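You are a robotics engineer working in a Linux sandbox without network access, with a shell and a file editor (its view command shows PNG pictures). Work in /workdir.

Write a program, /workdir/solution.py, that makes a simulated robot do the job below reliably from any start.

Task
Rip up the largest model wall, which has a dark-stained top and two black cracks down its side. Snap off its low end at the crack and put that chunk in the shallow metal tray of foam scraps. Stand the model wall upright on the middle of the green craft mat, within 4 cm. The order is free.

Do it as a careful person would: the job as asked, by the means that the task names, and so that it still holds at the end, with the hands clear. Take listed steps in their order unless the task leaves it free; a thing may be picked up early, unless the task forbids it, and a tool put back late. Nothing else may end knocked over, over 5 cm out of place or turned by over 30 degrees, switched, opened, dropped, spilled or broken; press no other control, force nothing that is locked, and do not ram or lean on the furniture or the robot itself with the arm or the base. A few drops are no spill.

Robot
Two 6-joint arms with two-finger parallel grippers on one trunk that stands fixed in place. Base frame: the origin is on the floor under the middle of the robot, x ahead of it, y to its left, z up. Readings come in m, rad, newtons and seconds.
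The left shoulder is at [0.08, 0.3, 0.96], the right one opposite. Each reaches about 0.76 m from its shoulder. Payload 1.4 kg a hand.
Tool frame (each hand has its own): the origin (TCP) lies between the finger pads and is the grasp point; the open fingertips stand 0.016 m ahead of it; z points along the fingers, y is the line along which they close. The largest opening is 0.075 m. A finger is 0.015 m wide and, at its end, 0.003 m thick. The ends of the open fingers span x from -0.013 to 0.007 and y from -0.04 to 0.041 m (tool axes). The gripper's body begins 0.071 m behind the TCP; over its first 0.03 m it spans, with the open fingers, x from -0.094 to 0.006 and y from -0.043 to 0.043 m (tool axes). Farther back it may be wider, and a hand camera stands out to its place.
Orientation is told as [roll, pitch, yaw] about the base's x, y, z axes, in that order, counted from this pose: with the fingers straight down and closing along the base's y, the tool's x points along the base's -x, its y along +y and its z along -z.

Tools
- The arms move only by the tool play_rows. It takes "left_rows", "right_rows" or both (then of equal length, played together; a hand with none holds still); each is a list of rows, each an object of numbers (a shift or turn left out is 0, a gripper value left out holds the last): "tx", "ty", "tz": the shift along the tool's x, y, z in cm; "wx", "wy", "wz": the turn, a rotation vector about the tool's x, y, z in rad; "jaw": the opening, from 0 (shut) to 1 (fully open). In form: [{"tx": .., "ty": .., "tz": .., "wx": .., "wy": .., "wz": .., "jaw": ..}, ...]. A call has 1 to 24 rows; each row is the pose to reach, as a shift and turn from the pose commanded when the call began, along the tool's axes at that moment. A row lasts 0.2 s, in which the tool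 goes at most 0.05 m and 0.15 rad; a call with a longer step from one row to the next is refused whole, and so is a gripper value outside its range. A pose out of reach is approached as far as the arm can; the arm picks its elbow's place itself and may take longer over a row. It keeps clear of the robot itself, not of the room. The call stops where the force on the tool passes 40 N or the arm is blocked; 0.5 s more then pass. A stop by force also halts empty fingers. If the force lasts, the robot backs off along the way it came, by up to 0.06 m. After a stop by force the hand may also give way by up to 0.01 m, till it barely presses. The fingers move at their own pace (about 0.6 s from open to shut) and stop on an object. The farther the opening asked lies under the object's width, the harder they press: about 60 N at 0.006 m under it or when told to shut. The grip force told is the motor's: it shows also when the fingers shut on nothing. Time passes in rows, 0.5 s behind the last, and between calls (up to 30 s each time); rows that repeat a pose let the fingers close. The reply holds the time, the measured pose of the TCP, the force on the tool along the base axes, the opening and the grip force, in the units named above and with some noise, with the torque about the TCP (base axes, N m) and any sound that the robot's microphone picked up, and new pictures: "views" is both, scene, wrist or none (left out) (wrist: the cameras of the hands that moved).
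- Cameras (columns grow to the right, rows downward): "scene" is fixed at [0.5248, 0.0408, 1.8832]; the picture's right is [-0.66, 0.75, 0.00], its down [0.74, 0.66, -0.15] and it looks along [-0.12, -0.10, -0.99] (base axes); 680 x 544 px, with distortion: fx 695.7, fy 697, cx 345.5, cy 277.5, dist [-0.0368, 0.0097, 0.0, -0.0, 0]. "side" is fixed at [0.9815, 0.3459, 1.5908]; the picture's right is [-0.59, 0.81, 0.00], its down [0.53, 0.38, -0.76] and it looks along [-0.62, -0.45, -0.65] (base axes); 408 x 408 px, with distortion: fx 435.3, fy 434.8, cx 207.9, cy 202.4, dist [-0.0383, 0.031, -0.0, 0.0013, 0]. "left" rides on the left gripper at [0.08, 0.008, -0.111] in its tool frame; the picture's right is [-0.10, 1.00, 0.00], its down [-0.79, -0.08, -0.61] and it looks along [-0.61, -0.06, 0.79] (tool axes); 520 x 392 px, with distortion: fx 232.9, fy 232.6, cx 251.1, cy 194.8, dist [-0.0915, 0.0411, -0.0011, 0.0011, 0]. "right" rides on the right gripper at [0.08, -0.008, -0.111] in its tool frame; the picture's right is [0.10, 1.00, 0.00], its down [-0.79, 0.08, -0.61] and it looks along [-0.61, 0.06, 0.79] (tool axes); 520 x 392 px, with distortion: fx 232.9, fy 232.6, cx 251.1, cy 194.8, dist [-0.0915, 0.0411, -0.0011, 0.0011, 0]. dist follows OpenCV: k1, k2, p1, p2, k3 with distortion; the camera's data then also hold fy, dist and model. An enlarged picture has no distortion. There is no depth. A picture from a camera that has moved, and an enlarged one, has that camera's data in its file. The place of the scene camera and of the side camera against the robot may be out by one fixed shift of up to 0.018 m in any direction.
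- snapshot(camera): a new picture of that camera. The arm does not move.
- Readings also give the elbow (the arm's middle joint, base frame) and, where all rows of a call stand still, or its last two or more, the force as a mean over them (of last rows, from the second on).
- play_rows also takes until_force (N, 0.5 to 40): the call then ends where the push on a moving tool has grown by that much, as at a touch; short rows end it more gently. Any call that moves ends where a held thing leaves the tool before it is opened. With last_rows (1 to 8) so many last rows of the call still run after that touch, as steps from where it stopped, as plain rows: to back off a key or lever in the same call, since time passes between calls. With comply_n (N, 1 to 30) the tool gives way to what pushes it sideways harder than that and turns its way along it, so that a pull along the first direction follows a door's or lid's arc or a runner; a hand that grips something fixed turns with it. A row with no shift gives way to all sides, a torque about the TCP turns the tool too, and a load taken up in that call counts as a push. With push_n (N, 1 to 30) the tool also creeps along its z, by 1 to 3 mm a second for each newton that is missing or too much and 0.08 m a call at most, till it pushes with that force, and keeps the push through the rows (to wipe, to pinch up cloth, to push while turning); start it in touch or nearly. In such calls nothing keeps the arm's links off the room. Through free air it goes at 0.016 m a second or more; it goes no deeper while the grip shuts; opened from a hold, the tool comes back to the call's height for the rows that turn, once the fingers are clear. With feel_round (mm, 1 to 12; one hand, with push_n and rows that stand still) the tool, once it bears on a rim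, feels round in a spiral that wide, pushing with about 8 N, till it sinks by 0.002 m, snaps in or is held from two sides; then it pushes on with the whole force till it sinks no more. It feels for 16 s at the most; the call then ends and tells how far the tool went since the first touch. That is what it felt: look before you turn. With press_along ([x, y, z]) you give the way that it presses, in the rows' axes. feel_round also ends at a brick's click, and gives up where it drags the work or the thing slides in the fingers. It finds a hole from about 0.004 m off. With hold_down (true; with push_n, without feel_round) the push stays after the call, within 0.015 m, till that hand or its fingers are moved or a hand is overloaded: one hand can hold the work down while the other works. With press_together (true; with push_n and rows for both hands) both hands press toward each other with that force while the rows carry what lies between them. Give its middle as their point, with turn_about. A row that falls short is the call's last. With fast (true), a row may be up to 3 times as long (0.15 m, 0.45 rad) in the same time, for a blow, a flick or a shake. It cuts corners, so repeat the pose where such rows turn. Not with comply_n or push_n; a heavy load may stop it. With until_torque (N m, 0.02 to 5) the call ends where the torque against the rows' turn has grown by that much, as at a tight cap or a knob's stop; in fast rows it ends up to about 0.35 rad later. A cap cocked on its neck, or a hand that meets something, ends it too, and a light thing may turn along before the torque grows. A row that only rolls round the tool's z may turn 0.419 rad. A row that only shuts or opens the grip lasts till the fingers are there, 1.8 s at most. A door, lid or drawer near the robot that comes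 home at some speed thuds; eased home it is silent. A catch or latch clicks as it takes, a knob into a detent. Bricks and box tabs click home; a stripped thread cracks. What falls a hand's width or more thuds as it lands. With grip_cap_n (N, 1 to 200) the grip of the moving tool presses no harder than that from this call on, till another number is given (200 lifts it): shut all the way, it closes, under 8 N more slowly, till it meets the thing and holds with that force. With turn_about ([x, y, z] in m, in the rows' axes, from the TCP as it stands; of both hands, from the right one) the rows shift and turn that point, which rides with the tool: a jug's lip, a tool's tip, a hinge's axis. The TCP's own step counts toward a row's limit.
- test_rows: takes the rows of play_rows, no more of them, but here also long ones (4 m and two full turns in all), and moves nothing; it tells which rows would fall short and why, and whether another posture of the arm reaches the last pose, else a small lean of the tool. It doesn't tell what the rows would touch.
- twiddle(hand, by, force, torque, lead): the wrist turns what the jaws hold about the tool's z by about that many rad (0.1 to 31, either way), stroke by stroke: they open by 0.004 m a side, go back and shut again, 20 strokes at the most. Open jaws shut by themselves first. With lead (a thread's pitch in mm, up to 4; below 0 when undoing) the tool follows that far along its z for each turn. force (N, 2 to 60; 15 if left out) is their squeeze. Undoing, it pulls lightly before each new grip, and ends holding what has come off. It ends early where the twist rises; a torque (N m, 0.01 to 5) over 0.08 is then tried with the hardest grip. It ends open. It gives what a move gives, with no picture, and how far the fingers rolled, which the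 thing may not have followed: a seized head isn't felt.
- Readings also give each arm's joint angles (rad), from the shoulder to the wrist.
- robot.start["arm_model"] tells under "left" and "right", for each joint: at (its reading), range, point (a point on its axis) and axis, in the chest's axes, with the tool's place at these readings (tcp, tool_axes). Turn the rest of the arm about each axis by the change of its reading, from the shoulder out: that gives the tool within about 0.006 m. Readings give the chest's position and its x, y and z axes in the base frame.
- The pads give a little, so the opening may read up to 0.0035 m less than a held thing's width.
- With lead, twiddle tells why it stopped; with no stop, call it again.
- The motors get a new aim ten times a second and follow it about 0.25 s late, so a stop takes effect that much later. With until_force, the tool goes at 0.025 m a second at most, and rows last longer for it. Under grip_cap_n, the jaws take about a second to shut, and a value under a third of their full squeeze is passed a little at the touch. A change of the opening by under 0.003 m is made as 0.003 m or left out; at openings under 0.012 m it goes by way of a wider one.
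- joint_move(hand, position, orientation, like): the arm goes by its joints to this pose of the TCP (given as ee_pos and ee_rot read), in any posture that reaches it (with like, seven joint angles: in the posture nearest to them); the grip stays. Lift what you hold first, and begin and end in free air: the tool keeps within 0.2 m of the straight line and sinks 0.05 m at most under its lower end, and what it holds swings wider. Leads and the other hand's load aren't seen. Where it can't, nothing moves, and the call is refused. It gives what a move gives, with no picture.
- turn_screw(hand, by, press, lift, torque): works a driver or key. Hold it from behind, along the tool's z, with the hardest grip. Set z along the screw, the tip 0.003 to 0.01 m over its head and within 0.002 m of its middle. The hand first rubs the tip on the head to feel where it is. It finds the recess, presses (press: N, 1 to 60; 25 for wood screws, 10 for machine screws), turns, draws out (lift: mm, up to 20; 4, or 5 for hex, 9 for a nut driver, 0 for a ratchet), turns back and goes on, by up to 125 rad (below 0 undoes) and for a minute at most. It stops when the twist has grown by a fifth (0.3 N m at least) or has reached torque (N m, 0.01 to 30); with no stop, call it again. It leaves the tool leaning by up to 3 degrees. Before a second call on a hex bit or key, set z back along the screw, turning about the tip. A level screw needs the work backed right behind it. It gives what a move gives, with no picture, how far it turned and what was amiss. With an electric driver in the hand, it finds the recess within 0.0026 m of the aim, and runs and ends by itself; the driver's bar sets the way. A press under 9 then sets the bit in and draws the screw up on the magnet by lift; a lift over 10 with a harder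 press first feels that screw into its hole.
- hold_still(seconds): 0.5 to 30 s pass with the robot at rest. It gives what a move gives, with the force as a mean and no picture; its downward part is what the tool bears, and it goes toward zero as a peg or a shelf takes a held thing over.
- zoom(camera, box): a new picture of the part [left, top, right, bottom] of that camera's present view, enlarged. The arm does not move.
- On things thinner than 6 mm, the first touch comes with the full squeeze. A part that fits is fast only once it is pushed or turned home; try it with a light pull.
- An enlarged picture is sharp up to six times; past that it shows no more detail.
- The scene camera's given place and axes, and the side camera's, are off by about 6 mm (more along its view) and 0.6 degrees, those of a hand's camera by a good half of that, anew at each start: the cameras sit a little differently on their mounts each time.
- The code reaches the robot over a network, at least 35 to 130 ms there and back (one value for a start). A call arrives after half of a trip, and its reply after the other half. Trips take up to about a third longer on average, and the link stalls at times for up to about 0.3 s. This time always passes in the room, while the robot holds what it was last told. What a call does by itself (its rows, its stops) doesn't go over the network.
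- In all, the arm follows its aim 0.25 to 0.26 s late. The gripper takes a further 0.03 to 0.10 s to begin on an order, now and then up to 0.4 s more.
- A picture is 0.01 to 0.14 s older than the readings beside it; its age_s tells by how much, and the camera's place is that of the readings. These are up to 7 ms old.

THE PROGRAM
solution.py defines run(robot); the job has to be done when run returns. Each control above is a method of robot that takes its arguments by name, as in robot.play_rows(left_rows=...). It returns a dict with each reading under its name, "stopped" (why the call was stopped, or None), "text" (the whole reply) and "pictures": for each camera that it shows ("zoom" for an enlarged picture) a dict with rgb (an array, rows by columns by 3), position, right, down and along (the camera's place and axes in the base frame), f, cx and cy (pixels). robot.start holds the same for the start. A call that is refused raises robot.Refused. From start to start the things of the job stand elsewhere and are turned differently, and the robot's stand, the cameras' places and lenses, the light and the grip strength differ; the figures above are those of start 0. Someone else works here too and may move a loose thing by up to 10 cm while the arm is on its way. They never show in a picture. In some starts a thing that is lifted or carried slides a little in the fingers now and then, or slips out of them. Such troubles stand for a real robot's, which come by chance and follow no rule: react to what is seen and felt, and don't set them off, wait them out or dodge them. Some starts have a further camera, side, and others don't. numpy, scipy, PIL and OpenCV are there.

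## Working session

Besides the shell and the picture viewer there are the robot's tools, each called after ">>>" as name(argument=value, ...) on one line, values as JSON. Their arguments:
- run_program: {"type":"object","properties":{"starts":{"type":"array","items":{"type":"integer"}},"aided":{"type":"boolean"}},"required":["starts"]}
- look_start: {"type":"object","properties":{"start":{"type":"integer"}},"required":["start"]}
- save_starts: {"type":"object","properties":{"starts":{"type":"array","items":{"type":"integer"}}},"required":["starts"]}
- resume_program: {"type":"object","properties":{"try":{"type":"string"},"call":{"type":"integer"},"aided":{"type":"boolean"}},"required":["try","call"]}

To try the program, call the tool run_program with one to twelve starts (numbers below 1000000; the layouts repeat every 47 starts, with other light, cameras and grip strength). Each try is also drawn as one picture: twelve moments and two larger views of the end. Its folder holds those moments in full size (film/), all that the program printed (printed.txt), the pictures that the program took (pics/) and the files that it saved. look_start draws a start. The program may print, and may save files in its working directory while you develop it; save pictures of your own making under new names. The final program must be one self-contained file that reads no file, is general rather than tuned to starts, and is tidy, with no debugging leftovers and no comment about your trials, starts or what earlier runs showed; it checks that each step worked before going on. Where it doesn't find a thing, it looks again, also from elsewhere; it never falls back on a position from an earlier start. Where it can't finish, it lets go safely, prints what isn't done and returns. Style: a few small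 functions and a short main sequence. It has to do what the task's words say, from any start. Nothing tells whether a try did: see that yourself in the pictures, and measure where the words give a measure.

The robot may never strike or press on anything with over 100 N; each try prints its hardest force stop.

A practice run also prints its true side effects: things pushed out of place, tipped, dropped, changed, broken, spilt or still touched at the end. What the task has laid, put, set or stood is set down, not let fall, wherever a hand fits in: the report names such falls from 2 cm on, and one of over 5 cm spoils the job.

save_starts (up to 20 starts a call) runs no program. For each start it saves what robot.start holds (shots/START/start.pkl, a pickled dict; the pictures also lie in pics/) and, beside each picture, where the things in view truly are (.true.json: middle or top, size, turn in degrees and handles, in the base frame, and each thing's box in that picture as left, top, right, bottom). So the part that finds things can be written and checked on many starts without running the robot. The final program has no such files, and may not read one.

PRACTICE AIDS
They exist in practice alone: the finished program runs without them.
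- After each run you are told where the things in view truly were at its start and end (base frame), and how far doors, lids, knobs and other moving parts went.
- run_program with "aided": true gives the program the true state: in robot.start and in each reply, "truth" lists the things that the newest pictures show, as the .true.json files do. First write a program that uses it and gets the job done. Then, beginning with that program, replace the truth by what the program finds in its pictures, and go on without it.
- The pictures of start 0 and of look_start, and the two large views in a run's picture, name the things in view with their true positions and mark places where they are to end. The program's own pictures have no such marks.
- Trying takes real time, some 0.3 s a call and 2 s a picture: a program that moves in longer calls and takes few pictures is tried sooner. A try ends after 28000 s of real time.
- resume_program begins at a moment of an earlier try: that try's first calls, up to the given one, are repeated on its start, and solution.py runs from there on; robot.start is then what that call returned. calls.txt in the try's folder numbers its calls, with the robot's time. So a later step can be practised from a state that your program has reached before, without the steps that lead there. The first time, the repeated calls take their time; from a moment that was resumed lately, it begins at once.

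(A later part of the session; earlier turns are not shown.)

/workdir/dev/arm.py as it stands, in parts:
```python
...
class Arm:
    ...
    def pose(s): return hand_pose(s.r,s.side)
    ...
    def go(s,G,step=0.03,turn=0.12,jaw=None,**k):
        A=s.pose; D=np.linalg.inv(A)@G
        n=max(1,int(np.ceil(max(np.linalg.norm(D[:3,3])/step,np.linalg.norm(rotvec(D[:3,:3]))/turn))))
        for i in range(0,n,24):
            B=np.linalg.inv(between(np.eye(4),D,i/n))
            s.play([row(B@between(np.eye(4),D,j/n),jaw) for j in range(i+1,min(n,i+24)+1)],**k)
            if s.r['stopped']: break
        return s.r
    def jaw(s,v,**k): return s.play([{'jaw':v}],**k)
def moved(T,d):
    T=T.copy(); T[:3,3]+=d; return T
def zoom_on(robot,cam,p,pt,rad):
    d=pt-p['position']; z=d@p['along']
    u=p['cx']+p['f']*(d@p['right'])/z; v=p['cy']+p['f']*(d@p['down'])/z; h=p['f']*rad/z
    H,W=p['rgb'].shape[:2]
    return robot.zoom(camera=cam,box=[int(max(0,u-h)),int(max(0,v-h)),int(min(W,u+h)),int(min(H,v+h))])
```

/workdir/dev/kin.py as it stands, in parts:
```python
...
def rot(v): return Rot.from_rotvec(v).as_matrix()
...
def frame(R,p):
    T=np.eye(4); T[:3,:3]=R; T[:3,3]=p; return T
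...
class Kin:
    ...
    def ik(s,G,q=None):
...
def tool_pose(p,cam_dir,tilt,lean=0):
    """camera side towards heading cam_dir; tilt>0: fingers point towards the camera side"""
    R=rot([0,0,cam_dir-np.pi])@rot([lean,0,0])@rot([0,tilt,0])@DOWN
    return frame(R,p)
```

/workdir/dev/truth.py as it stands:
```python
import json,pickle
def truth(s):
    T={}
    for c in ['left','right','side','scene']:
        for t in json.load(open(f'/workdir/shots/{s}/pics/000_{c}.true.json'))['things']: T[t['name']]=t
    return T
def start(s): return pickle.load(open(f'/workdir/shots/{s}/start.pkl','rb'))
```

View /workdir/dev/tmp.png

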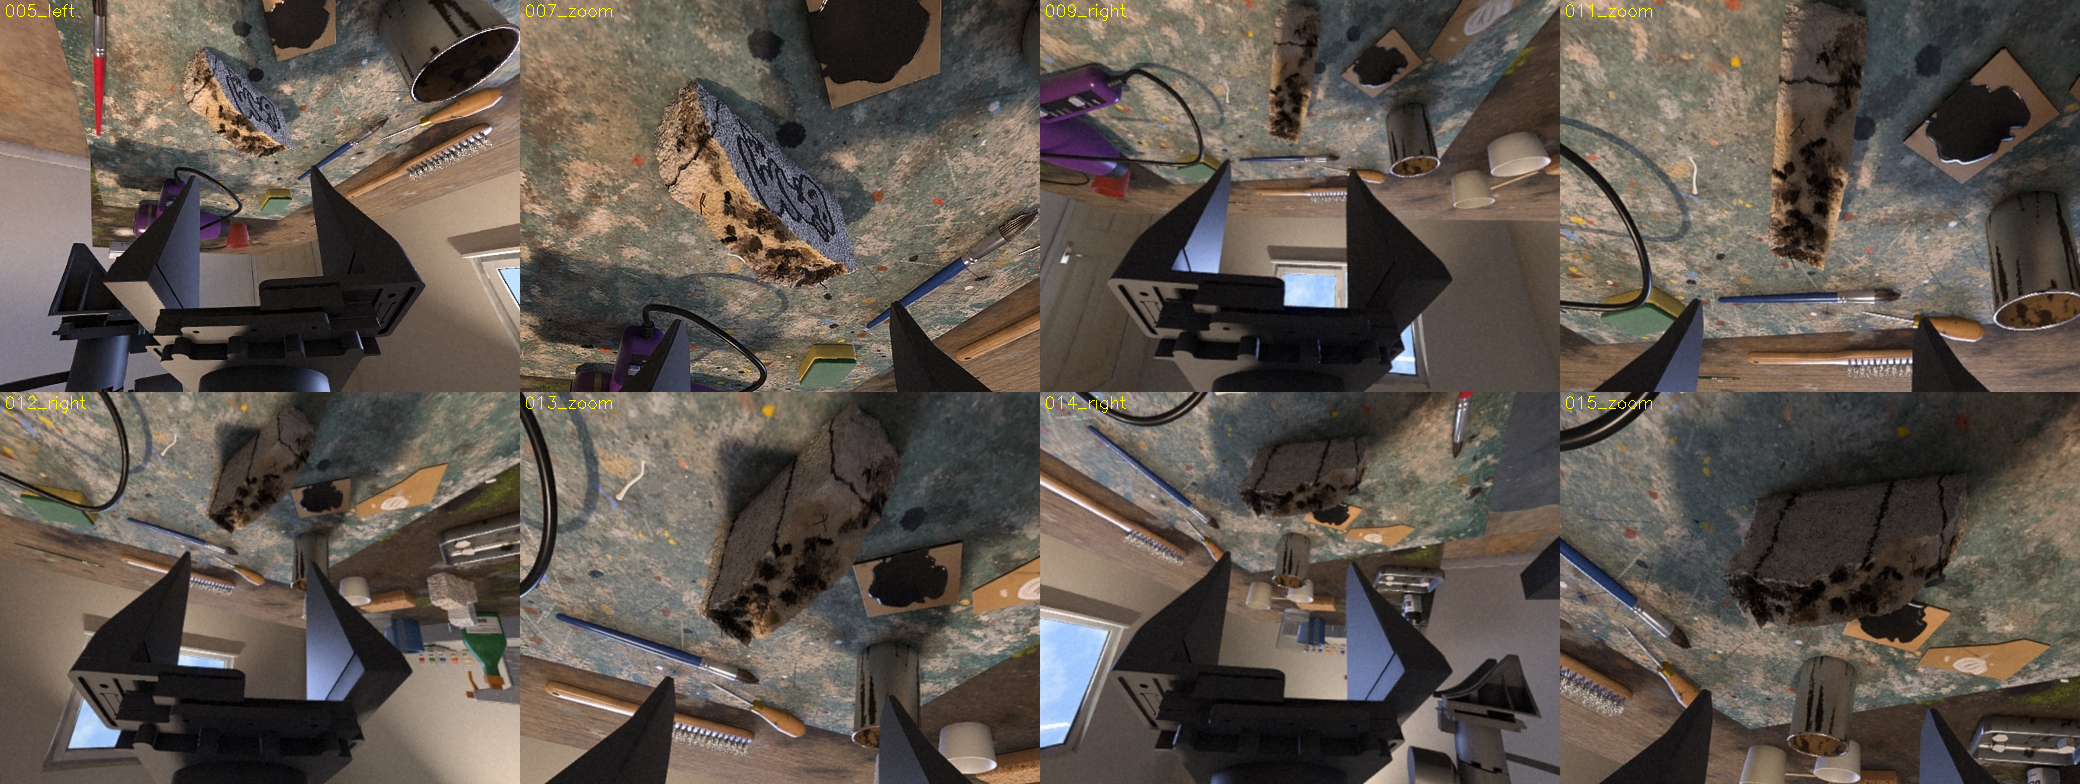

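```bash
cd /workdir; cat > dev/exp1.py <<'E'
def wall_frame(p,yaw): return frame(rot([0,0,yaw]),[p[0],p[1],0.863])
def tr(r): return {t['name']:t for t in r['truth']}
def look(robot,zoom=False):
    r=robot.snapshot(camera='scene'); T=tr(r)
    if 'model wall' not in T:
        r=robot.snapshot(camera='side'); T=tr(r)
    w=T['model wall']
    print('wall',w['centre'],w['yaw'],w['tilt'],'t',r.get('time_s'))
    if zoom:
        for cam in ('scene','side'):
            zoom_on(robot,cam,robot.start['pictures'][cam],np.array(w['centre']),0.085)
    return wall_frame(w['centre'],np.radians(w['yaw']))
def feasible(a,G,m=0.08,up=0.06):
    return a.kin.ik(G)[1]>m and a.kin.ik(moved(G,[0,0,up]))[1]>0.02
def run(robot):
    T=tr(robot.start); mat=np.array(T['middle of the craft mat']['top'])
    A={s:Arm(robot,s) for s in ('left','right')}
    for s,a in A.items():
        G=a.pose; G[2,3]=1.0; a.go(G)
        a.go(tool_pose([0.33,0.33 if s=='left' else -0.36,1.03],np.pi,-0.5))
    a=A['right']; home=a.pose
    spot=mat+[-0.135,0.07,0]
    for it in range(3):
        W=look(robot,True)
        hold=tool_pose([0.02,0,0.038],0,np.radians(-45))
        if feasible(a,W@hold): g=hold; P=wall_frame(spot,np.radians(275)); last=True
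        else:
            last=False; best=None
            for flip in (0,np.pi):
                for lean in (0,-10,10,-20,20):
                    for t in (0,-15,-30,-45,-55,15):
                        g=tool_pose([0.005,0,0.04],flip,np.radians(t),np.radians(lean))
                        if not feasible(a,W@g): continue
                        for y in range(0,360,15):
                            P=wall_frame(spot,np.radians(y))
                            c=abs((y-200+180)%360-180)+2*abs(lean)
                            if (best is None or c<best[0]) and feasible(a,P@g): best=(c,g,P,flip,lean,t,y)
            print('plan',best[0],best[3:]); g,P=best[1:3]
        G=W@g
        r=a.go(moved(G,[0,0,0.09]),views='wrist'); zoom_on(robot,'right',r['pictures']['right'],W[:3,3]+[0,0,0.03],0.11)
        W=look(robot); G=W@g
        a.go(moved(G,[0,0,0.07])); r=a.go(G,step=0.015,views='wrist')
        print('at grasp',(a.pose[:3,3]-G[:3,3]).round(4),r['stopped'],r['right_force'])
        r=a.jaw(0,views='wrist'); print('grip',r['right_gripper_width'],r['right_finger_force'],r['right_force']); look(robot)
        r=a.go(moved(G,[0,0,0.035]),step=0.01); print('lift',r['right_gripper_width'],r['stopped']); look(robot)
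        r=a.go(moved(P@g,[0,0,0.035]),step=0.02,turn=0.1,views='wrist'); print('carry',r['right_gripper_width'],r['stopped']); look(robot)
        r=a.go(moved(P@g,[0,0,-0.002]),step=0.008); print('down',r['right_gripper_width'],r['stopped'],r['right_force']); look(robot)
        a.jaw(1); a.go(moved(a.pose,[0,0,0.08]),step=0.02)
        a.go(home)
        if last: break
    look(robot,True)
E
cat dev/kin.py dev/arm.py dev/exp1.py > solution.py
```

```text
(no output)
```

>>> run_program(starts=[1,3,11,17,26,40], aided=true)

```text
start 1: the program ran to its end; ended at 26 s after 26 calls; force stops 0; side effects: none; picture: runs/006_start1/film.png
truly, at the start (base frame, m): cracked wall end middle [0.592, -0.066, 0.88], turned -105.0 degrees; scrap tray middle [0.488, 0.176, 0.871], turned 7.0 degrees; model wall middle [0.575, -0.128, 0.895], turned -105.0 degrees; middle of the craft mat top [0.612, -0.204, 0.863], turned 90.0 degrees; red paint brush middle [0.409, -0.182, 0.867], turned 91.0 degrees; black paint bottle middle [0.45, 0.3, 0.909], turned 65.0 degrees; lid middle [0.45, 0.3, 0.953], turned 65.0 degrees; white paint bottle middle [0.458, 0.358, 0.909], turned 77.0 degrees; lid middle [0.458, 0.358, 0.953], turned 77.0 degrees; grey paint bottle middle [0.45, 0.416, 0.909], turned 89.0 degrees; foam offcut middle [0.452, 0.181, 0.869], turned -82.0 degrees; dryer speed switch middle [0.537, -0.426, 0.91], slid to 0.0 (shut 0.0, open 0.02); lid middle [0.45, 0.416, 0.953], turned 89.0 degrees; foam offcut middle [0.461, 0.153, 0.869], turned -83.0 degrees; umber paint bottle middle [0.458, 0.474, 0.909], turned 101.0 degrees; craft mat middle [0.612, -0.204, 0.861], turned 90.0 degrees
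truly, at the end (base frame, m): cracked wall end middle [0.473, -0.075, 0.88], turned -85.0 degrees; scrap tray middle [0.488, 0.176, 0.871], turned 7.0 degrees; model wall middle [0.478, -0.139, 0.895], turned -85.0 degrees; middle of the craft mat top [0.612, -0.204, 0.863], turned 90.0 degrees; lid middle [0.45, 0.3, 0.953], turned 65.0 degrees; lid middle [0.458, 0.358, 0.953], turned 77.0 degrees; lid middle [0.45, 0.416, 0.953], turned 89.0 degrees; black paint bottle middle [0.45, 0.3, 0.909], turned 65.0 degrees; white paint bottle middle [0.458, 0.358, 0.909], turned 77.0 degrees; grey paint bottle middle [0.45, 0.416, 0.909], turned 89.0 degrees; lid middle [0.458, 0.474, 0.953], turned 101.0 degrees; umber paint bottle middle [0.458, 0.474, 0.909], turned 101.0 degrees; dryer heat switch middle [0.531, -0.374, 0.902], slid to 0.01 (shut 0.0, open 0.02); foam offcut middle [0.452, 0.181, 0.869], turned -82.0 degrees; dryer speed switch middle [0.537, -0.426, 0.91], slid to 0.0 (shut 0.0, open 0.02); red paint brush middle [0.409, -0.182, 0.867], turned 91.0 degrees
truly, parts that move: dryer speed switch slides from 0 (shut) to 20 (open) mm: 0 at the start, 0 to 0 on the way, 0 at the end; dryer heat switch slides from 0 (shut) to 20 (open) mm: 10 at the start, 10 to 10 on the way, 10 at the end
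wall [0.575, -0.128, 0.895] -105.0 0 t None
wall [0.575, -0.128, 0.895] -105.0 0 t None
at grasp [0.0019 0.0031 0.0035] None [7.1, 0.3, 1.1]
grip 0.0362 50.0 [6.8, 0.4, 0.0]
wall [0.575, -0.128, 0.895] -105.0 0 t None
lift 0.0362 None
wall [0.569, -0.13, 0.918] -105.0 1 t None
carry 0.0362 None
wall [0.477, -0.14, 0.929] -84.0 2 t None
down 0.0362 None [0.9, 0.4, 1.0]
wall [0.479, -0.139, 0.902] -84.0 2 t None
wall [0.478, -0.139, 0.895] -85.0 0 t None

start 3: the program ran to its end; ended at 46 s after 45 calls; force stops 0; side effects: none; picture: runs/006_start3/film.png
truly, at the start (base frame, m): cracked wall end middle [0.448, -0.134, 0.882], turned -8.0 degrees; scrap tray middle [0.485, 0.156, 0.871], turned -179.0 degrees; model wall middle [0.512, -0.144, 0.896], turned -8.0 degrees; middle of the craft mat top [0.562, -0.254, 0.863], turned 90.0 degrees; red paint brush middle [0.359, -0.232, 0.867], turned 91.0 degrees; dryer heat switch middle [0.481, -0.424, 0.902], slid to 0.01 (shut 0.0, open 0.02); lid middle [0.4, 0.482, 0.953], turned 113.0 degrees; craft mat middle [0.562, -0.254, 0.861], turned 90.0 degrees; lid middle [0.408, 0.424, 0.953], turned 101.0 degrees; lid middle [0.4, 0.366, 0.953], turned 89.0 degrees; dryer speed switch middle [0.487, -0.476, 0.91], slid to 0.0 (shut 0.0, open 0.02); ochre paint bottle middle [0.4, 0.482, 0.909], turned 113.0 degrees; umber paint bottle middle [0.408, 0.424, 0.909], turned 101.0 degrees; grey paint bottle middle [0.4, 0.366, 0.909], turned 89.0 degrees; lid middle [0.408, 0.308, 0.953], turned 77.0 degrees; square palette middle [0.498, -0.088, 0.864], turned 90.0 degrees
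truly, at the end (base frame, m): cracked wall end middle [0.423, -0.122, 0.88], turned -85.0 degrees; scrap tray middle [0.485, 0.156, 0.871], turned -179.0 degrees; model wall middle [0.428, -0.186, 0.895], turned -85.0 degrees; middle of the craft mat top [0.562, -0.254, 0.863], turned 90.0 degrees; lid middle [0.4, 0.366, 0.953], turned 89.0 degrees; lid middle [0.408, 0.308, 0.953], turned 77.0 degrees; lid middle [0.4, 0.25, 0.953], turned 65.0 degrees; lid middle [0.408, 0.424, 0.953], turned 101.0 degrees; grey paint bottle middle [0.4, 0.366, 0.909], turned 89.0 degrees; white paint bottle middle [0.408, 0.308, 0.909], turned 77.0 degrees; black paint bottle middle [0.4, 0.25, 0.909], turned 65.0 degrees; umber paint bottle middle [0.408, 0.424, 0.909], turned 101.0 degrees; lid middle [0.4, 0.482, 0.953], turned 113.0 degrees; red paint brush middle [0.359, -0.232, 0.867], turned 91.0 degrees; ochre paint bottle middle [0.4, 0.482, 0.909], turned 113.0 degrees; dryer heat switch middle [0.481, -0.424, 0.902], slid to 0.01 (shut 0.0, open 0.02)
truly, parts that move: dryer heat switch slides from 0 (shut) to 20 (open) mm: 10 at the start, 10 to 10 on the way, 10 at the end; dryer speed switch slides from 0 (shut) to 20 (open) mm: 0 at the start, 0 to 0 on the way, 0 at the end
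wall [0.512, -0.144, 0.896] -8.0 4 t None
plan 70 (3.141592653589793, 0, -15, 270)
wall [0.512, -0.144, 0.896] -8.0 4 t None
at grasp [-0.0189 -0.0041 -0.0071] None [9.9, 4.3, 1.1]
grip 0.0368 58.7 [6.8, 2.4, 0.6]
wall [0.51, -0.156, 0.896] -8.0 1 t None
lift 0.0368 None
wall [0.528, -0.151, 0.945] -8.0 6 t None
carry 0.0368 None
wall [0.43, -0.204, 0.936] -89.0 9 t None
down 0.0368 None [-0.5, 1.2, 0.2]
wall [0.426, -0.206, 0.905] -90.0 8 t None
wall [0.426, -0.209, 0.895] -89.0 0 t None
wall [0.426, -0.209, 0.895] -89.0 0 t None
at grasp [0.0015 0.0001 0.0002] None [-0.2, -0.8, 1.4]
grip 0.0362 57.8 [2.4, -1.0, 2.6]
wall [0.428, -0.209, 0.896] -89.0 3 t None
lift 0.0362 None
wall [0.425, -0.209, 0.918] -89.0 5 t None
carry 0.0362 None
wall [0.428, -0.186, 0.934] -86.0 3 t None
down 0.0362 None [1.5, -0.7, 2.7]
wall [0.43, -0.186, 0.902] -85.0 3 t None
wall [0.428, -0.186, 0.895] -85.0 0 t None

start 11: the program ran to its end; ended at 68 s after 64 calls; force stops 0; side effects: none; picture: runs/006_start11/film.png
truly, at the start (base frame, m): cracked wall end middle [0.597, -0.09, 0.88], turned -60.0 degrees; scrap tray middle [0.546, 0.197, 0.871], turned -178.0 degrees; model wall middle [0.629, -0.146, 0.895], turned -60.0 degrees; middle of the craft mat top [0.612, -0.204, 0.863], turned 90.0 degrees; red paint brush middle [0.409, -0.182, 0.867], turned 91.0 degrees; black paint bottle middle [0.45, 0.3, 0.909], turned 65.0 degrees; lid middle [0.45, 0.3, 0.953], turned 65.0 degrees; white paint bottle middle [0.458, 0.358, 0.909], turned 77.0 degrees; lid middle [0.458, 0.358, 0.953], turned 77.0 degrees; grey paint bottle middle [0.45, 0.416, 0.909], turned 89.0 degrees; dryer speed switch middle [0.537, -0.426, 0.91], slid to 0.0 (shut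 0.0, open 0.02); lid middle [0.45, 0.416, 0.953], turned 89.0 degrees; foam offcut middle [0.506, 0.207, 0.869], turned 92.0 degrees; umber paint bottle middle [0.458, 0.474, 0.909], turned 101.0 degrees; craft mat middle [0.612, -0.204, 0.861], turned 90.0 degrees; lid middle [0.458, 0.474, 0.953], turned 101.0 degrees
truly, at the end (base frame, m): cracked wall end middle [0.473, -0.077, 0.881], turned -86.0 degrees; scrap tray middle [0.546, 0.197, 0.871], turned -178.0 degrees; model wall middle [0.477, -0.141, 0.895], turned -86.0 degrees; middle of the craft mat top [0.612, -0.204, 0.863], turned 90.0 degrees; lid middle [0.45, 0.3, 0.953], turned 65.0 degrees; lid middle [0.458, 0.358, 0.953], turned 77.0 degrees; lid middle [0.45, 0.416, 0.953], turned 89.0 degrees; black paint bottle middle [0.45, 0.3, 0.909], turned 65.0 degrees; white paint bottle middle [0.458, 0.358, 0.909], turned 77.0 degrees; grey paint bottle middle [0.45, 0.416, 0.909], turned 89.0 degrees; lid middle [0.458, 0.474, 0.953], turned 101.0 degrees; umber paint bottle middle [0.458, 0.474, 0.909], turned 101.0 degrees; dryer heat switch middle [0.531, -0.374, 0.902], slid to 0.01 (shut 0.0, open 0.02); dryer speed switch middle [0.537, -0.426, 0.91], slid to 0.0 (shut 0.0, open 0.02); red paint brush middle [0.409, -0.182, 0.867], turned 91.0 degrees; foam offcut middle [0.506, 0.207, 0.869], turned 92.0 degrees
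truly, parts that move: dryer speed switch slides from 0 (shut) to 20 (open) mm: 0 at the start, 0 to 0 on the way, 0 at the end; dryer heat switch slides from 0 (shut) to 20 (open) mm: 10 at the start, 10 to 10 on the way, 10 at the end
wall [0.629, -0.146, 0.895] -60.0 0 t None
plan 140 (3.141592653589793, 20, -45, 300)
wall [0.629, -0.146, 0.895] -60.0 0 t None
at grasp [-0.0001 -0.0005 -0.0086] None [11.2, 4.6, 1.4]
grip 0.0363 54.8 [2.8, 1.9, 1.3]
wall [0.627, -0.147, 0.9] -63.0 21 t None
lift 0.0363 None
wall [0.627, -0.146, 0.946] -63.0 22 t None
carry 0.0363 None
wall [0.477, -0.134, 0.935] -62.0 20 t None
down 0.0363 None [1.5, 0.5, 0.6]
wall [0.477, -0.135, 0.914] -62.0 23 t None
wall [0.489, -0.129, 0.895] -62.0 0 t None
plan 25 (0, -10, -15, 195)
wall [0.489, -0.129, 0.895] -62.0 0 t None
at grasp [ 0.0009 -0.0001 -0.0036] None [4.5, 1.4, 0.9]
grip 0.0363 54.8 [5.0, 0.9, 1.0]
wall [0.486, -0.13, 0.897] -63.0 8 t None
lift 0.0363 None
wall [0.484, -0.131, 0.931] -63.0 7 t None
carry 0.0363 None
wall [0.479, -0.133, 0.951] -167.0 12 t None
down 0.0363 None [-0.3, 0.0, 0.4]
wall [0.48, -0.132, 0.906] -167.0 12 t None
wall [0.484, -0.138, 0.895] -165.0 0 t None
wall [0.484, -0.138, 0.895] -165.0 0 t None
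at grasp [0.0005 0.0005 0.0013] None [-2.1, -0.7, 1.5]
grip 0.0363 55.0 [1.4, 0.1, 2.0]
wall [0.484, -0.138, 0.895] -166.0 0 t None
lift 0.036 None
wall [0.477, -0.141, 0.907] -167.0 7 t None
carry 0.036 None
wall [0.476, -0.137, 0.929] -86.0 9 t None
down 0.036 None [1.8, -1.8, 5.7]
wall [0.477, -0.138, 0.902] -86.0 7 t None
wall [0.477, -0.141, 0.895] -86.0 0 t None

start 17: the program ran to its end; ended at 73 s after 64 calls; force stops 0; side effects: none; picture: runs/006_start17/film.png
truly, at the start (base frame, m): cracked wall end middle [0.619, -0.153, 0.88], turned 10.0 degrees; scrap tray middle [0.593, 0.141, 0.871], turned 16.0 degrees; model wall middle [0.682, -0.142, 0.895], turned 10.0 degrees; middle of the craft mat top [0.662, -0.254, 0.863], turned 90.0 degrees; red paint brush middle [0.459, -0.232, 0.867], turned 91.0 degrees; black paint bottle middle [0.5, 0.25, 0.909], turned 65.0 degrees; white paint bottle middle [0.508, 0.308, 0.909], turned 77.0 degrees; grey paint bottle middle [0.5, 0.366, 0.909], turned 89.0 degrees; lid middle [0.5, 0.25, 0.953], turned 65.0 degrees; lid middle [0.508, 0.308, 0.953], turned 77.0 degrees; lid middle [0.5, 0.366, 0.953], turned 89.0 degrees; dryer heat switch middle [0.581, -0.424, 0.902], slid to 0.01 (shut 0.0, open 0.02); umber paint bottle middle [0.508, 0.424, 0.909], turned 101.0 degrees; lid middle [0.508, 0.424, 0.953], turned 101.0 degrees; dryer speed switch middle [0.587, -0.476, 0.91], slid to 0.0 (shut 0.0, open 0.02); ochre paint bottle middle [0.5, 0.482, 0.909], turned 113.0 degrees
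truly, at the end (base frame, m): cracked wall end middle [0.535, -0.121, 0.88], turned -93.0 degrees; scrap tray middle [0.593, 0.141, 0.871], turned 16.0 degrees; model wall middle [0.532, -0.185, 0.895], turned -93.0 degrees; middle of the craft mat top [0.662, -0.254, 0.863], turned 90.0 degrees; lid middle [0.5, 0.366, 0.953], turned 89.0 degrees; lid middle [0.508, 0.308, 0.953], turned 77.0 degrees; lid middle [0.5, 0.25, 0.953], turned 65.0 degrees; lid middle [0.508, 0.424, 0.953], turned 101.0 degrees; grey paint bottle middle [0.5, 0.366, 0.909], turned 89.0 degrees; white paint bottle middle [0.508, 0.308, 0.909], turned 77.0 degrees; black paint bottle middle [0.5, 0.25, 0.909], turned 65.0 degrees; umber paint bottle middle [0.508, 0.424, 0.909], turned 101.0 degrees; lid middle [0.5, 0.482, 0.953], turned 113.0 degrees; red paint brush middle [0.459, -0.232, 0.867], turned 91.0 degrees; ochre paint bottle middle [0.5, 0.482, 0.909], turned 113.0 degrees; dryer heat switch middle [0.581, -0.424, 0.902], slid to 0.01 (shut 0.0, open 0.02)
truly, parts that move: dryer heat switch slides from 0 (shut) to 20 (open) mm: 10 at the start, 10 to 10 on the way, 10 at the end; dryer speed switch slides from 0 (shut) to 20 (open) mm: 0 at the start, 0 to 0 on the way, 0 at the end
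wall [0.682, -0.142, 0.895] 10.0 0 t None
plan 100 (3.141592653589793, 0, -55, 300)
wall [0.682, -0.142, 0.895] 10.0 0 t None
at grasp [0.0009 0.0011 0.0014] None [2.9, 1.7, 2.4]
grip 0.0365 59.5 [2.2, 0.5, 2.2]
wall [0.683, -0.144, 0.895] 10.0 0 t None
lift 0.0365 None
wall [0.677, -0.146, 0.902] 10.0 3 t None
carry 0.0365 None
wall [0.526, -0.185, 0.942] -60.0 2 t None
down 0.0365 None [-1.4, -1.2, 2.5]
wall [0.528, -0.184, 0.896] -61.0 2 t None
wall [0.528, -0.183, 0.895] -61.0 0 t None
plan 25 (0, -10, -15, 195)
wall [0.528, -0.183, 0.895] -61.0 0 t None
at grasp [ 0.0016  0.002  -0.0063] None [4.6, -0.3, 0.2]
grip 0.0369 60.0 [-2.2, -0.2, 0.8]
wall [0.531, -0.181, 0.897] -58.0 8 t None
lift 0.0369 None
wall [0.527, -0.182, 0.929] -58.0 8 t None
carry 0.0369 None
wall [0.525, -0.186, 0.95] -162.0 7 t None
down 0.0369 None [0.1, -0.7, 0.4]
wall [0.528, -0.186, 0.905] -163.0 7 t None
wall [0.529, -0.19, 0.895] -162.0 0 t None
wall [0.529, -0.19, 0.895] -162.0 0 t None
at grasp [ 0.0001  0.0009 -0.0001] None [-0.2, 1.0, 0.8]
grip 0.0365 60.0 [-1.0, -1.4, 2.6]
wall [0.529, -0.19, 0.895] -162.0 0 t None
lift 0.0365 None
wall [0.524, -0.191, 0.912] -162.0 3 t None
carry 0.0365 None
wall [0.529, -0.183, 0.942] -86.0 4 t None
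down 0.0365 None [3.2, -0.1, 0.6]
wall [0.532, -0.182, 0.896] -85.0 2 t None
wall [0.532, -0.185, 0.895] -93.0 0 t None

start 26: the program ran to its end; ended at 45 s after 45 calls; force stops 0; side effects: none; picture: runs/006_start26/film.png
truly, at the start (base frame, m): cracked wall end middle [0.529, -0.113, 0.88], turned 124.0 degrees; scrap tray middle [0.445, 0.232, 0.871], turned 171.0 degrees; model wall middle [0.493, -0.059, 0.895], turned 124.0 degrees; middle of the craft mat top [0.562, -0.154, 0.863], turned 90.0 degrees; dryer heat switch middle [0.481, -0.324, 0.902], slid to 0.01 (shut 0.0, open 0.02); foam offcut middle [0.407, 0.249, 0.869], turned 81.0 degrees; black paint bottle middle [0.4, 0.35, 0.909], turned 65.0 degrees; lid middle [0.4, 0.35, 0.953], turned 65.0 degrees; hair dryer middle [0.537, -0.369, 0.9], turned 6.0 degrees; foam offcut middle [0.478, 0.247, 0.869], turned 81.0 degrees; foam offcut middle [0.479, 0.217, 0.869], turned 81.0 degrees; red paint brush middle [0.359, -0.132, 0.867], turned 91.0 degrees; white paint bottle middle [0.408, 0.408, 0.909], turned 77.0 degrees; lid middle [0.408, 0.408, 0.953], turned 77.0 degrees; craft mat middle [0.562, -0.154, 0.861], turned 90.0 degrees; long palette middle [0.443, 0.084, 0.864], turned 90.0 degrees
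truly, at the end (base frame, m): cracked wall end middle [0.421, -0.021, 0.88], turned -86.0 degrees; scrap tray middle [0.445, 0.232, 0.871], turned 171.0 degrees; model wall middle [0.425, -0.085, 0.895], turned -86.0 degrees; middle of the craft mat top [0.562, -0.154, 0.863], turned 90.0 degrees; lid middle [0.4, 0.35, 0.953], turned 65.0 degrees; lid middle [0.408, 0.408, 0.953], turned 77.0 degrees; black paint bottle middle [0.4, 0.35, 0.909], turned 65.0 degrees; white paint bottle middle [0.408, 0.408, 0.909], turned 77.0 degrees; lid middle [0.4, 0.466, 0.953], turned 89.0 degrees; foam offcut middle [0.407, 0.249, 0.869], turned 81.0 degrees; dryer speed switch middle [0.487, -0.376, 0.91], slid to 0.0 (shut 0.0, open 0.02); dryer heat switch middle [0.481, -0.324, 0.902], slid to 0.01 (shut 0.0, open 0.02); grey paint bottle middle [0.4, 0.466, 0.909], turned 89.0 degrees; foam offcut middle [0.478, 0.247, 0.869], turned 81.0 degrees; foam offcut middle [0.479, 0.217, 0.869], turned 81.0 degrees; small model wall middle [0.52, 0.38, 0.889], turned -84.0 degrees
truly, parts that move: dryer heat switch slides from 0 (shut) to 20 (open) mm: 10 at the start, 10 to 10 on the way, 10 at the end; dryer speed switch slides from 0 (shut) to 20 (open) mm: 0 at the start, 0 to 0 on the way, 0 at the end
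wall [0.493, -0.059, 0.895] 124.0 0 t None
plan 25 (0, 10, -15, 195)
wall [0.493, -0.059, 0.895] 124.0 0 t None
at grasp [ 0.0008  0.0029 -0.0044] None [10.0, 5.5, 1.6]
grip 0.0364 52.3 [2.6, 1.9, 0.3]
wall [0.492, -0.06, 0.897] 121.0 8 t None
lift 0.0364 None
wall [0.489, -0.062, 0.926] 121.0 8 t None
carry 0.0364 None
wall [0.421, -0.087, 0.935] -168.0 11 t None
down 0.0364 None [-0.1, 1.4, 2.0]
wall [0.422, -0.09, 0.905] -168.0 12 t None
wall [0.421, -0.084, 0.895] -168.0 0 t None
wall [0.421, -0.084, 0.895] -168.0 0 t None
at grasp [-0.0009  0.0016 -0.0003] None [-2.4, -2.1, 1.7]
grip 0.0364 53.1 [-0.6, -1.1, 1.9]
wall [0.423, -0.089, 0.896] -168.0 2 t None
lift 0.0364 None
wall [0.419, -0.092, 0.916] -168.0 2 t None
carry 0.0364 None
wall [0.426, -0.086, 0.949] -87.0 2 t None
down 0.036 None [-0.2, 0.2, 0.9]
wall [0.427, -0.085, 0.905] -86.0 3 t None
wall [0.425, -0.085, 0.895] -86.0 0 t None

start 40: the program ran to its end; ended at 48 s after 45 calls; force stops 0; side effects: none; picture: runs/006_start40/film.png
truly, at the start (base frame, m): cracked wall end middle [0.64, -0.106, 0.88], turned -94.0 degrees; scrap tray middle [0.536, 0.197, 0.871], turned -168.0 degrees; model wall middle [0.636, -0.17, 0.895], turned -94.0 degrees; middle of the craft mat top [0.612, -0.204, 0.863], turned 90.0 degrees; red paint brush middle [0.409, -0.182, 0.867], turned 91.0 degrees; black paint bottle middle [0.45, 0.3, 0.909], turned 65.0 degrees; dryer heat switch middle [0.531, -0.374, 0.902], slid to 0.01 (shut 0.0, open 0.02); lid middle [0.45, 0.3, 0.953], turned 65.0 degrees; white paint bottle middle [0.458, 0.358, 0.909], turned 77.0 degrees; lid middle [0.458, 0.358, 0.953], turned 77.0 degrees; grey paint bottle middle [0.45, 0.416, 0.909], turned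 89.0 degrees; dryer speed switch middle [0.537, -0.426, 0.91], slid to 0.0 (shut 0.0, open 0.02); lid middle [0.45, 0.416, 0.953], turned 89.0 degrees; foam offcut middle [0.495, 0.199, 0.869], turned 102.0 degrees; umber paint bottle middle [0.458, 0.474, 0.909], turned 101.0 degrees; craft mat middle [0.612, -0.204, 0.861], turned 90.0 degrees
truly, at the end (base frame, m): cracked wall end middle [0.476, -0.069, 0.88], turned -82.0 degrees; scrap tray middle [0.536, 0.197, 0.871], turned -168.0 degrees; model wall middle [0.485, -0.132, 0.895], turned -82.0 degrees; middle of the craft mat top [0.612, -0.204, 0.863], turned 90.0 degrees; lid middle [0.45, 0.3, 0.953], turned 65.0 degrees; lid middle [0.458, 0.358, 0.953], turned 77.0 degrees; lid middle [0.45, 0.416, 0.953], turned 89.0 degrees; black paint bottle middle [0.45, 0.3, 0.909], turned 65.0 degrees; white paint bottle middle [0.458, 0.358, 0.909], turned 77.0 degrees; grey paint bottle middle [0.45, 0.416, 0.909], turned 89.0 degrees; lid middle [0.458, 0.474, 0.953], turned 101.0 degrees; umber paint bottle middle [0.458, 0.474, 0.909], turned 101.0 degrees; dryer heat switch middle [0.531, -0.374, 0.902], slid to 0.01 (shut 0.0, open 0.02); dryer speed switch middle [0.537, -0.426, 0.91], slid to 0.0 (shut 0.0, open 0.02); lid middle [0.45, 0.532, 0.953], turned 113.0 degrees; red paint brush middle [0.409, -0.182, 0.867], turned 91.0 degrees
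truly, parts that move: dryer heat switch slides from 0 (shut) to 20 (open) mm: 10 at the start, 10 to 10 on the way, 10 at the end; dryer speed switch slides from 0 (shut) to 20 (open) mm: 0 at the start, 0 to 0 on the way, 0 at the end
wall [0.636, -0.17, 0.895] -94.0 0 t None
plan 45 (0, -20, -45, 195)
wall [0.636, -0.17, 0.895] -94.0 0 t None
at grasp [ 0.0004  0.0012 -0.0066] None [8.4, -0.3, 0.3]
grip 0.0361 58.4 [-3.5, 0.5, -2.0]
wall [0.635, -0.17, 0.9] -91.0 21 t None
lift 0.0361 None
wall [0.636, -0.17, 0.939] -91.0 22 t None
carry 0.0361 None
wall [0.477, -0.134, 0.939] -162.0 23 t None
down 0.0361 None [-0.8, -1.3, 2.3]
wall [0.476, -0.135, 0.916] -163.0 23 t None
wall [0.482, -0.147, 0.895] -163.0 0 t None
wall [0.482, -0.147, 0.895] -163.0 0 t None
at grasp [0.0001 0.0012 0.0013] None [-0.4, -1.0, 3.4]
grip 0.0364 59.3 [-2.7, -1.0, 0.5]
wall [0.483, -0.146, 0.896] -161.0 4 t None
lift 0.0364 None
wall [0.476, -0.149, 0.914] -161.0 5 t None
carry 0.0364 None
wall [0.481, -0.134, 0.939] -83.0 4 t None
down 0.0364 None [-0.3, -0.1, 2.0]
wall [0.483, -0.132, 0.898] -82.0 4 t None
wall [0.485, -0.132, 0.895] -82.0 0 t None
```

```bash
cd /workdir; cat > dev/views.py <<'E'
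import glob,json,re,os,cv2,numpy as np,sys
sys.path.insert(0,'/workdir/dev')
from kin import *
from truth import truth
def load(f):
    p={k:(np.array(v) if isinstance(v,list) else v) for k,v in json.load(open(f[:-4]+'.json')).items()}
    p['rgb']=cv2.imread(f)[:,:,::-1].copy(); p['file']=f; return p
def wall_frame(p,yaw): return frame(rot([0,0,np.radians(yaw)]),[p[0],p[1],0.863])
def views():
    V=[]
    for d in sorted(glob.glob('/workdir/runs/00[456]_start*')):
        s=int(d.split('start')[1]); w=truth(s)['model wall']; cur=(w['centre'],w['yaw'],w['tilt'])
        L=[(eval(m[1]),float(m[2]),int(m[3])) for m in re.finditer(r'wall (\[.*?\]) (\S+) (\S+)',open(d+'/printed.txt').read())]
        for f in sorted(glob.glob(d+'/pics/*.png')):
            if f.endswith('scene.png') and '/000_' not in f: cur=L.pop(0)
            if f.endswith('zoom.png') and cur[2]==0:
                V.append((load(f),wall_frame(cur[0],cur[1])))
    return V
def cam(p): return frame(Rot.from_matrix(np.c_[p['right'],p['down'],p['along']]).as_matrix(),p['position'])
E
cat > dev/sfm.py <<'E'
from views import *
import pickle
from scipy.optimize import least_squares
from scipy.sparse import lil_matrix
V=views(); print(len(V))
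C=[np.linalg.inv(cam(p))@W for p,W in V]  # wall->cam
def proj(p,T,X):
    x=X@T[:3,:3].T+T[:3,3]; return x[:,:2]/x[:,2:]*p['f']+[p['cx'],p['cy']]
sift=cv2.SIFT_create(contrastThreshold=0.015); F=[]
box=np.array([[x,y,z] for x in(-.09,.08) for y in(-.035,.035) for z in (0,.07)])
for (p,W),T in zip(V,C):
    g=cv2.cvtColor(p['rgb'],cv2.COLOR_RGB2GRAY); m=np.zeros_like(g)
    cv2.fillConvexPoly(m,cv2.convexHull(proj(p,T,box).astype(np.int32)),255)
    g=np.clip(np.sqrt(g/np.percentile(g[m>0],99))*255,0,255).astype(np.uint8)
    k,d=sift.detectAndCompute(g,m); d=np.sqrt(d/d.sum(1,keepdims=True)); F.append((np.array([a.pt for a in k]),d))
bf=cv2.BFMatcher(); par={}
def find(a):
    while par.setdefault(a,a)!=a: a=par[a]
    return a
def ray(i,uv):
    p=V[i][0]; Ti=np.linalg.inv(C[i]); d=np.c_[(uv-[p['cx'],p['cy']])/p['f'],np.ones(len(uv))]@Ti[:3,:3].T
    return Ti[:3,3],d/np.linalg.norm(d,axis=1)[:,None]
for i in range(len(V)):
    for j in range(i):
        M=[a for a,b in bf.knnMatch(F[i][1],F[j][1],2) if a.distance<0.72*b.distance]
        if len(M)<12: continue
        a=np.array([m.queryIdx for m in M]); b=np.array([m.trainIdx for m in M])
        o1,d1=ray(i,F[i][0][a]); o2,d2=ray(j,F[j][0][b])
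        X1=o1+d1*((0.05-o1[2])/d1[:,2])[:,None]; X2=o2+d2*((0.05-o2[2])/d2[:,2])[:,None]
        ok=np.linalg.norm(X1-X2,axis=1)<0.06
        if np.allclose(V[i][1],V[j][1]) or ok.sum()<12: continue   # same wall pose: the mat would match too
        a,b=a[ok],b[ok]
        _,inl=cv2.findFundamentalMat(F[i][0][a],F[j][0][b],cv2.USAC_MAGSAC,1.0,0.999)
        if inl is None or inl.sum()<12: continue
        for x,y in zip(a[inl[:,0]>0],b[inl[:,0]>0]): par[find((i,x))]=find((j,y))
tracks={}
for k in list(par): tracks.setdefault(find(k),[]).append(k)
tracks=[t for t in tracks.values() if len(t)>=3 and len({i for i,_ in t})==len(t)]
print('tracks',len(tracks))
X=[]
for t in tracks:
    A=np.eye(3)*0.02;b=0.02*np.array([0,0,0.05])
    for i,k in t:
        o,d=ray(i,F[i][0][k:k+1]); P=np.eye(3)-np.outer(d[0],d[0]); A=A+P; b=b+P@o
    X.append(np.linalg.solve(A,b))
X=np.array(X)
ci=np.array([i for t in tracks for i,k in t]); pi=np.array([n for n,t in enumerate(tracks) for _ in t]); uv=np.array([F[i][0][k] for t in tracks for i,k in t])
f=np.array([p['f'] for p,W in V]); cc=np.array([[p['cx'],p['cy']] for p,W in V]); nC=len(V); Cs=np.array(C)
wrist=np.array([T[2,3]<0.4 for T in C])
sig=np.where(wrist[:,None],[0.05,0.05,0.05,0.01,0.01,0.01],[0.012,0.012,0.012,0.012,0.012,0.012])
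def res(z):
    d=z[:6*nC].reshape(-1,6); P=z[6*nC:].reshape(-1,3)*0.01
    Y=Rot.from_rotvec(d[ci,:3]*0.1).apply(P[pi])+d[ci,3:]*0.01
    x=np.einsum('nij,nj->ni',Cs[ci,:3,:3],Y)+Cs[ci,:3,3]
    e=x[:,:2]/x[:,2:]*f[ci,None]+cc[ci]-uv
    return np.r_[e.ravel(),(d*[.1,.1,.1,.01,.01,.01]/sig).ravel()*0.5]
z=np.r_[np.zeros(6*nC),X.ravel()*100]
import scipy.sparse as sp
from scipy.sparse.linalg import spsolve
n=len(ci)
for it in range(40):
    r=res(z); rows=[];cols=[];vals=[]
    for k in range(6):
        dz=np.zeros_like(z); dz[k:6*nC:6]=1e-5; g=(res(z+dz)-r)/1e-5
        rows+= [np.arange(2*n),2*n+np.arange(nC)*6+k]; cols+=[np.repeat(ci*6+k,2),np.arange(nC)*6+k]; vals+=[g[:2*n],g[2*n+k::6]]
    for k in range(3):
        dz=np.zeros_like(z); dz[6*nC+k::3]=1e-5; g=(res(z+dz)-r)/1e-5
        rows+=[np.arange(2*n)]; cols+=[np.repeat(6*nC+pi*3+k,2)]; vals+=[g[:2*n]]
    J=sp.csr_matrix((np.concatenate(vals),(np.concatenate(rows),np.concatenate(cols))),shape=(len(r),len(z)))
    e=np.linalg.norm(r[:2*n].reshape(-1,2),axis=1); c=max(0.7,20*0.75**it)
    w=np.r_[np.repeat(1/(1+(e/c)**2),2),np.ones(6*nC)]
    H=J.T@sp.diags(w)@J+sp.eye(len(z))*1e-2
    z=z-spsolve(H.tocsc(),J.T@(w*r))
print('median',np.median(e),(e<1).mean())
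d=z[:6*nC].reshape(-1,6); P=z[6*nC:].reshape(-1,3)*0.01
C2=[T@frame(rot(a[:3]*0.1),a[3:]*0.01) for T,a in zip(C,d)]
cnt=np.bincount(ci[e<1],minlength=nC); print(cnt)
good=np.bincount(pi[e<1],minlength=len(P))>=4
pickle.dump((C2,cnt,P[good]),open('/workdir/dev/sfm.pkl','wb'))
im=np.full((900,1400,3),255,np.uint8)
for x,y,zz in P[good]:
    cv2.circle(im,(int(700+x*7000),int(520-zz*7000)),2,(0,0,0),-1); cv2.circle(im,(int(700+x*7000),int(720-y*7000)),2,(0,0,200),-1)
for x in range(-8,9): cv2.line(im,(700+70*x,0),(700+70*x,900),(200,200,200)); cv2.putText(im,str(x*10),(700+70*x,12),0,0.4,(0,0,0))
for k in range(8): cv2.line(im,(0,520-70*k),(1400,520-70*k),(200,200,200))
cv2.imwrite('/workdir/dev/tmp.png',im)
E
cd dev; time python3 sfm.py
```

```text
58Traceback (most recent call last):
  File "/workdir/dev/sfm.py", line 33, in <module>
    _,inl=cv2.findFundamentalMat(F[i][0][a],F[j][0][b],cv2.USAC_MAGSAC,1.0,0.999)
          ~~~~~~~~~~~~~~~~~~~~~~^^^^^^^^^^^^^^^^^^^^^^^^^^^^^^^^^^^^^^^^^^^^^^^^^
cv2.error: OpenCV(4.12.0) /io/opencv/modules/calib3d/src/usac/estimator.cpp:353: error: (-215:Assertion failed) !model.empty() in function 'setModelParameters'


real	0m7.773s
user	0m11.060s
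sys	0m0.704s
```

View /workdir/dev/tmp.png

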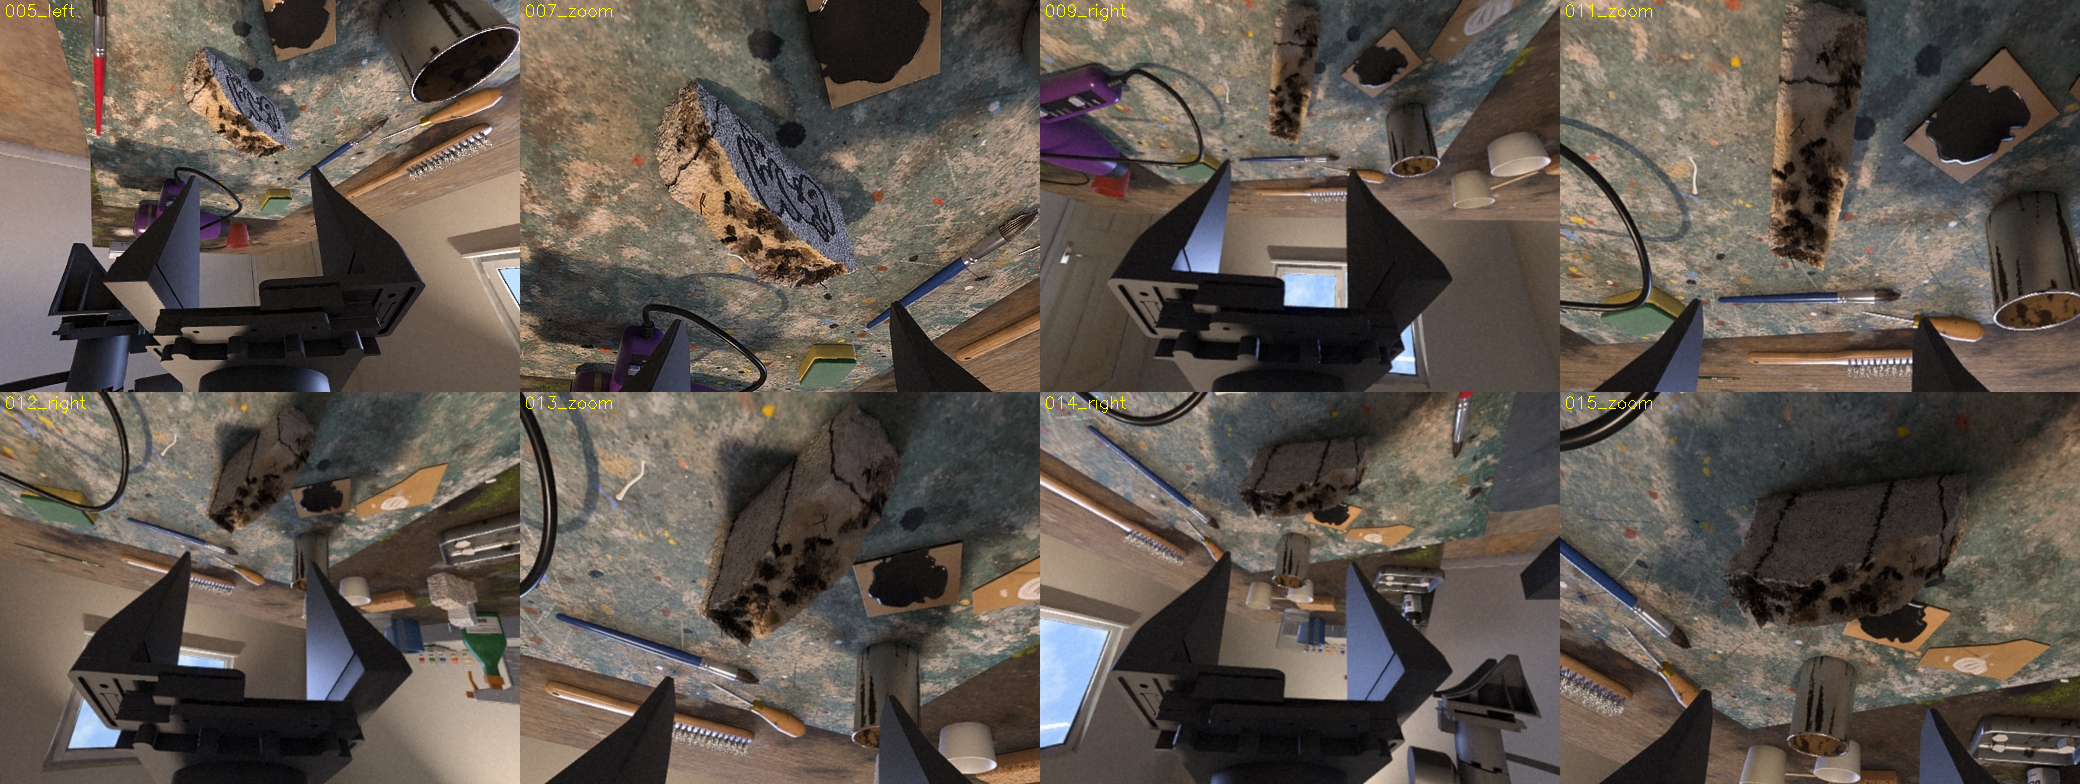

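```bash
cd /workdir/dev; python3 - <<'E'
s=open('sfm.py').read()
s=s.replace("cv2.USAC_MAGSAC,1.0,0.999)","cv2.FM_RANSAC,1.5,0.999)")
s=s.replace("for x in(-.09,.08) for y in(-.035,.035) for z in (0,.07)]","for x in(-.075,.065) for y in(-.022,.022) for z in (0.01,.065)]")
open('sfm.py','w').write(s)
E
time python3 sfm.py
```

```text
58
tracks 3080
median 0.22759750705807535 0.925336835449195
[515 209 410 136 439 140  70  56  38  21 660 297 208 809 283 477 196  66
 556 199 160 616 152 237 840 191 230 129  39 678 131 182 443  77 234 754
 217 289 274 105 241 255 209 546 333 796 291 182 857 308 838 185 196 634
 196 224 805 165]
real	2m11.408s
user	2m23.143s
sys	0m3.832s
```

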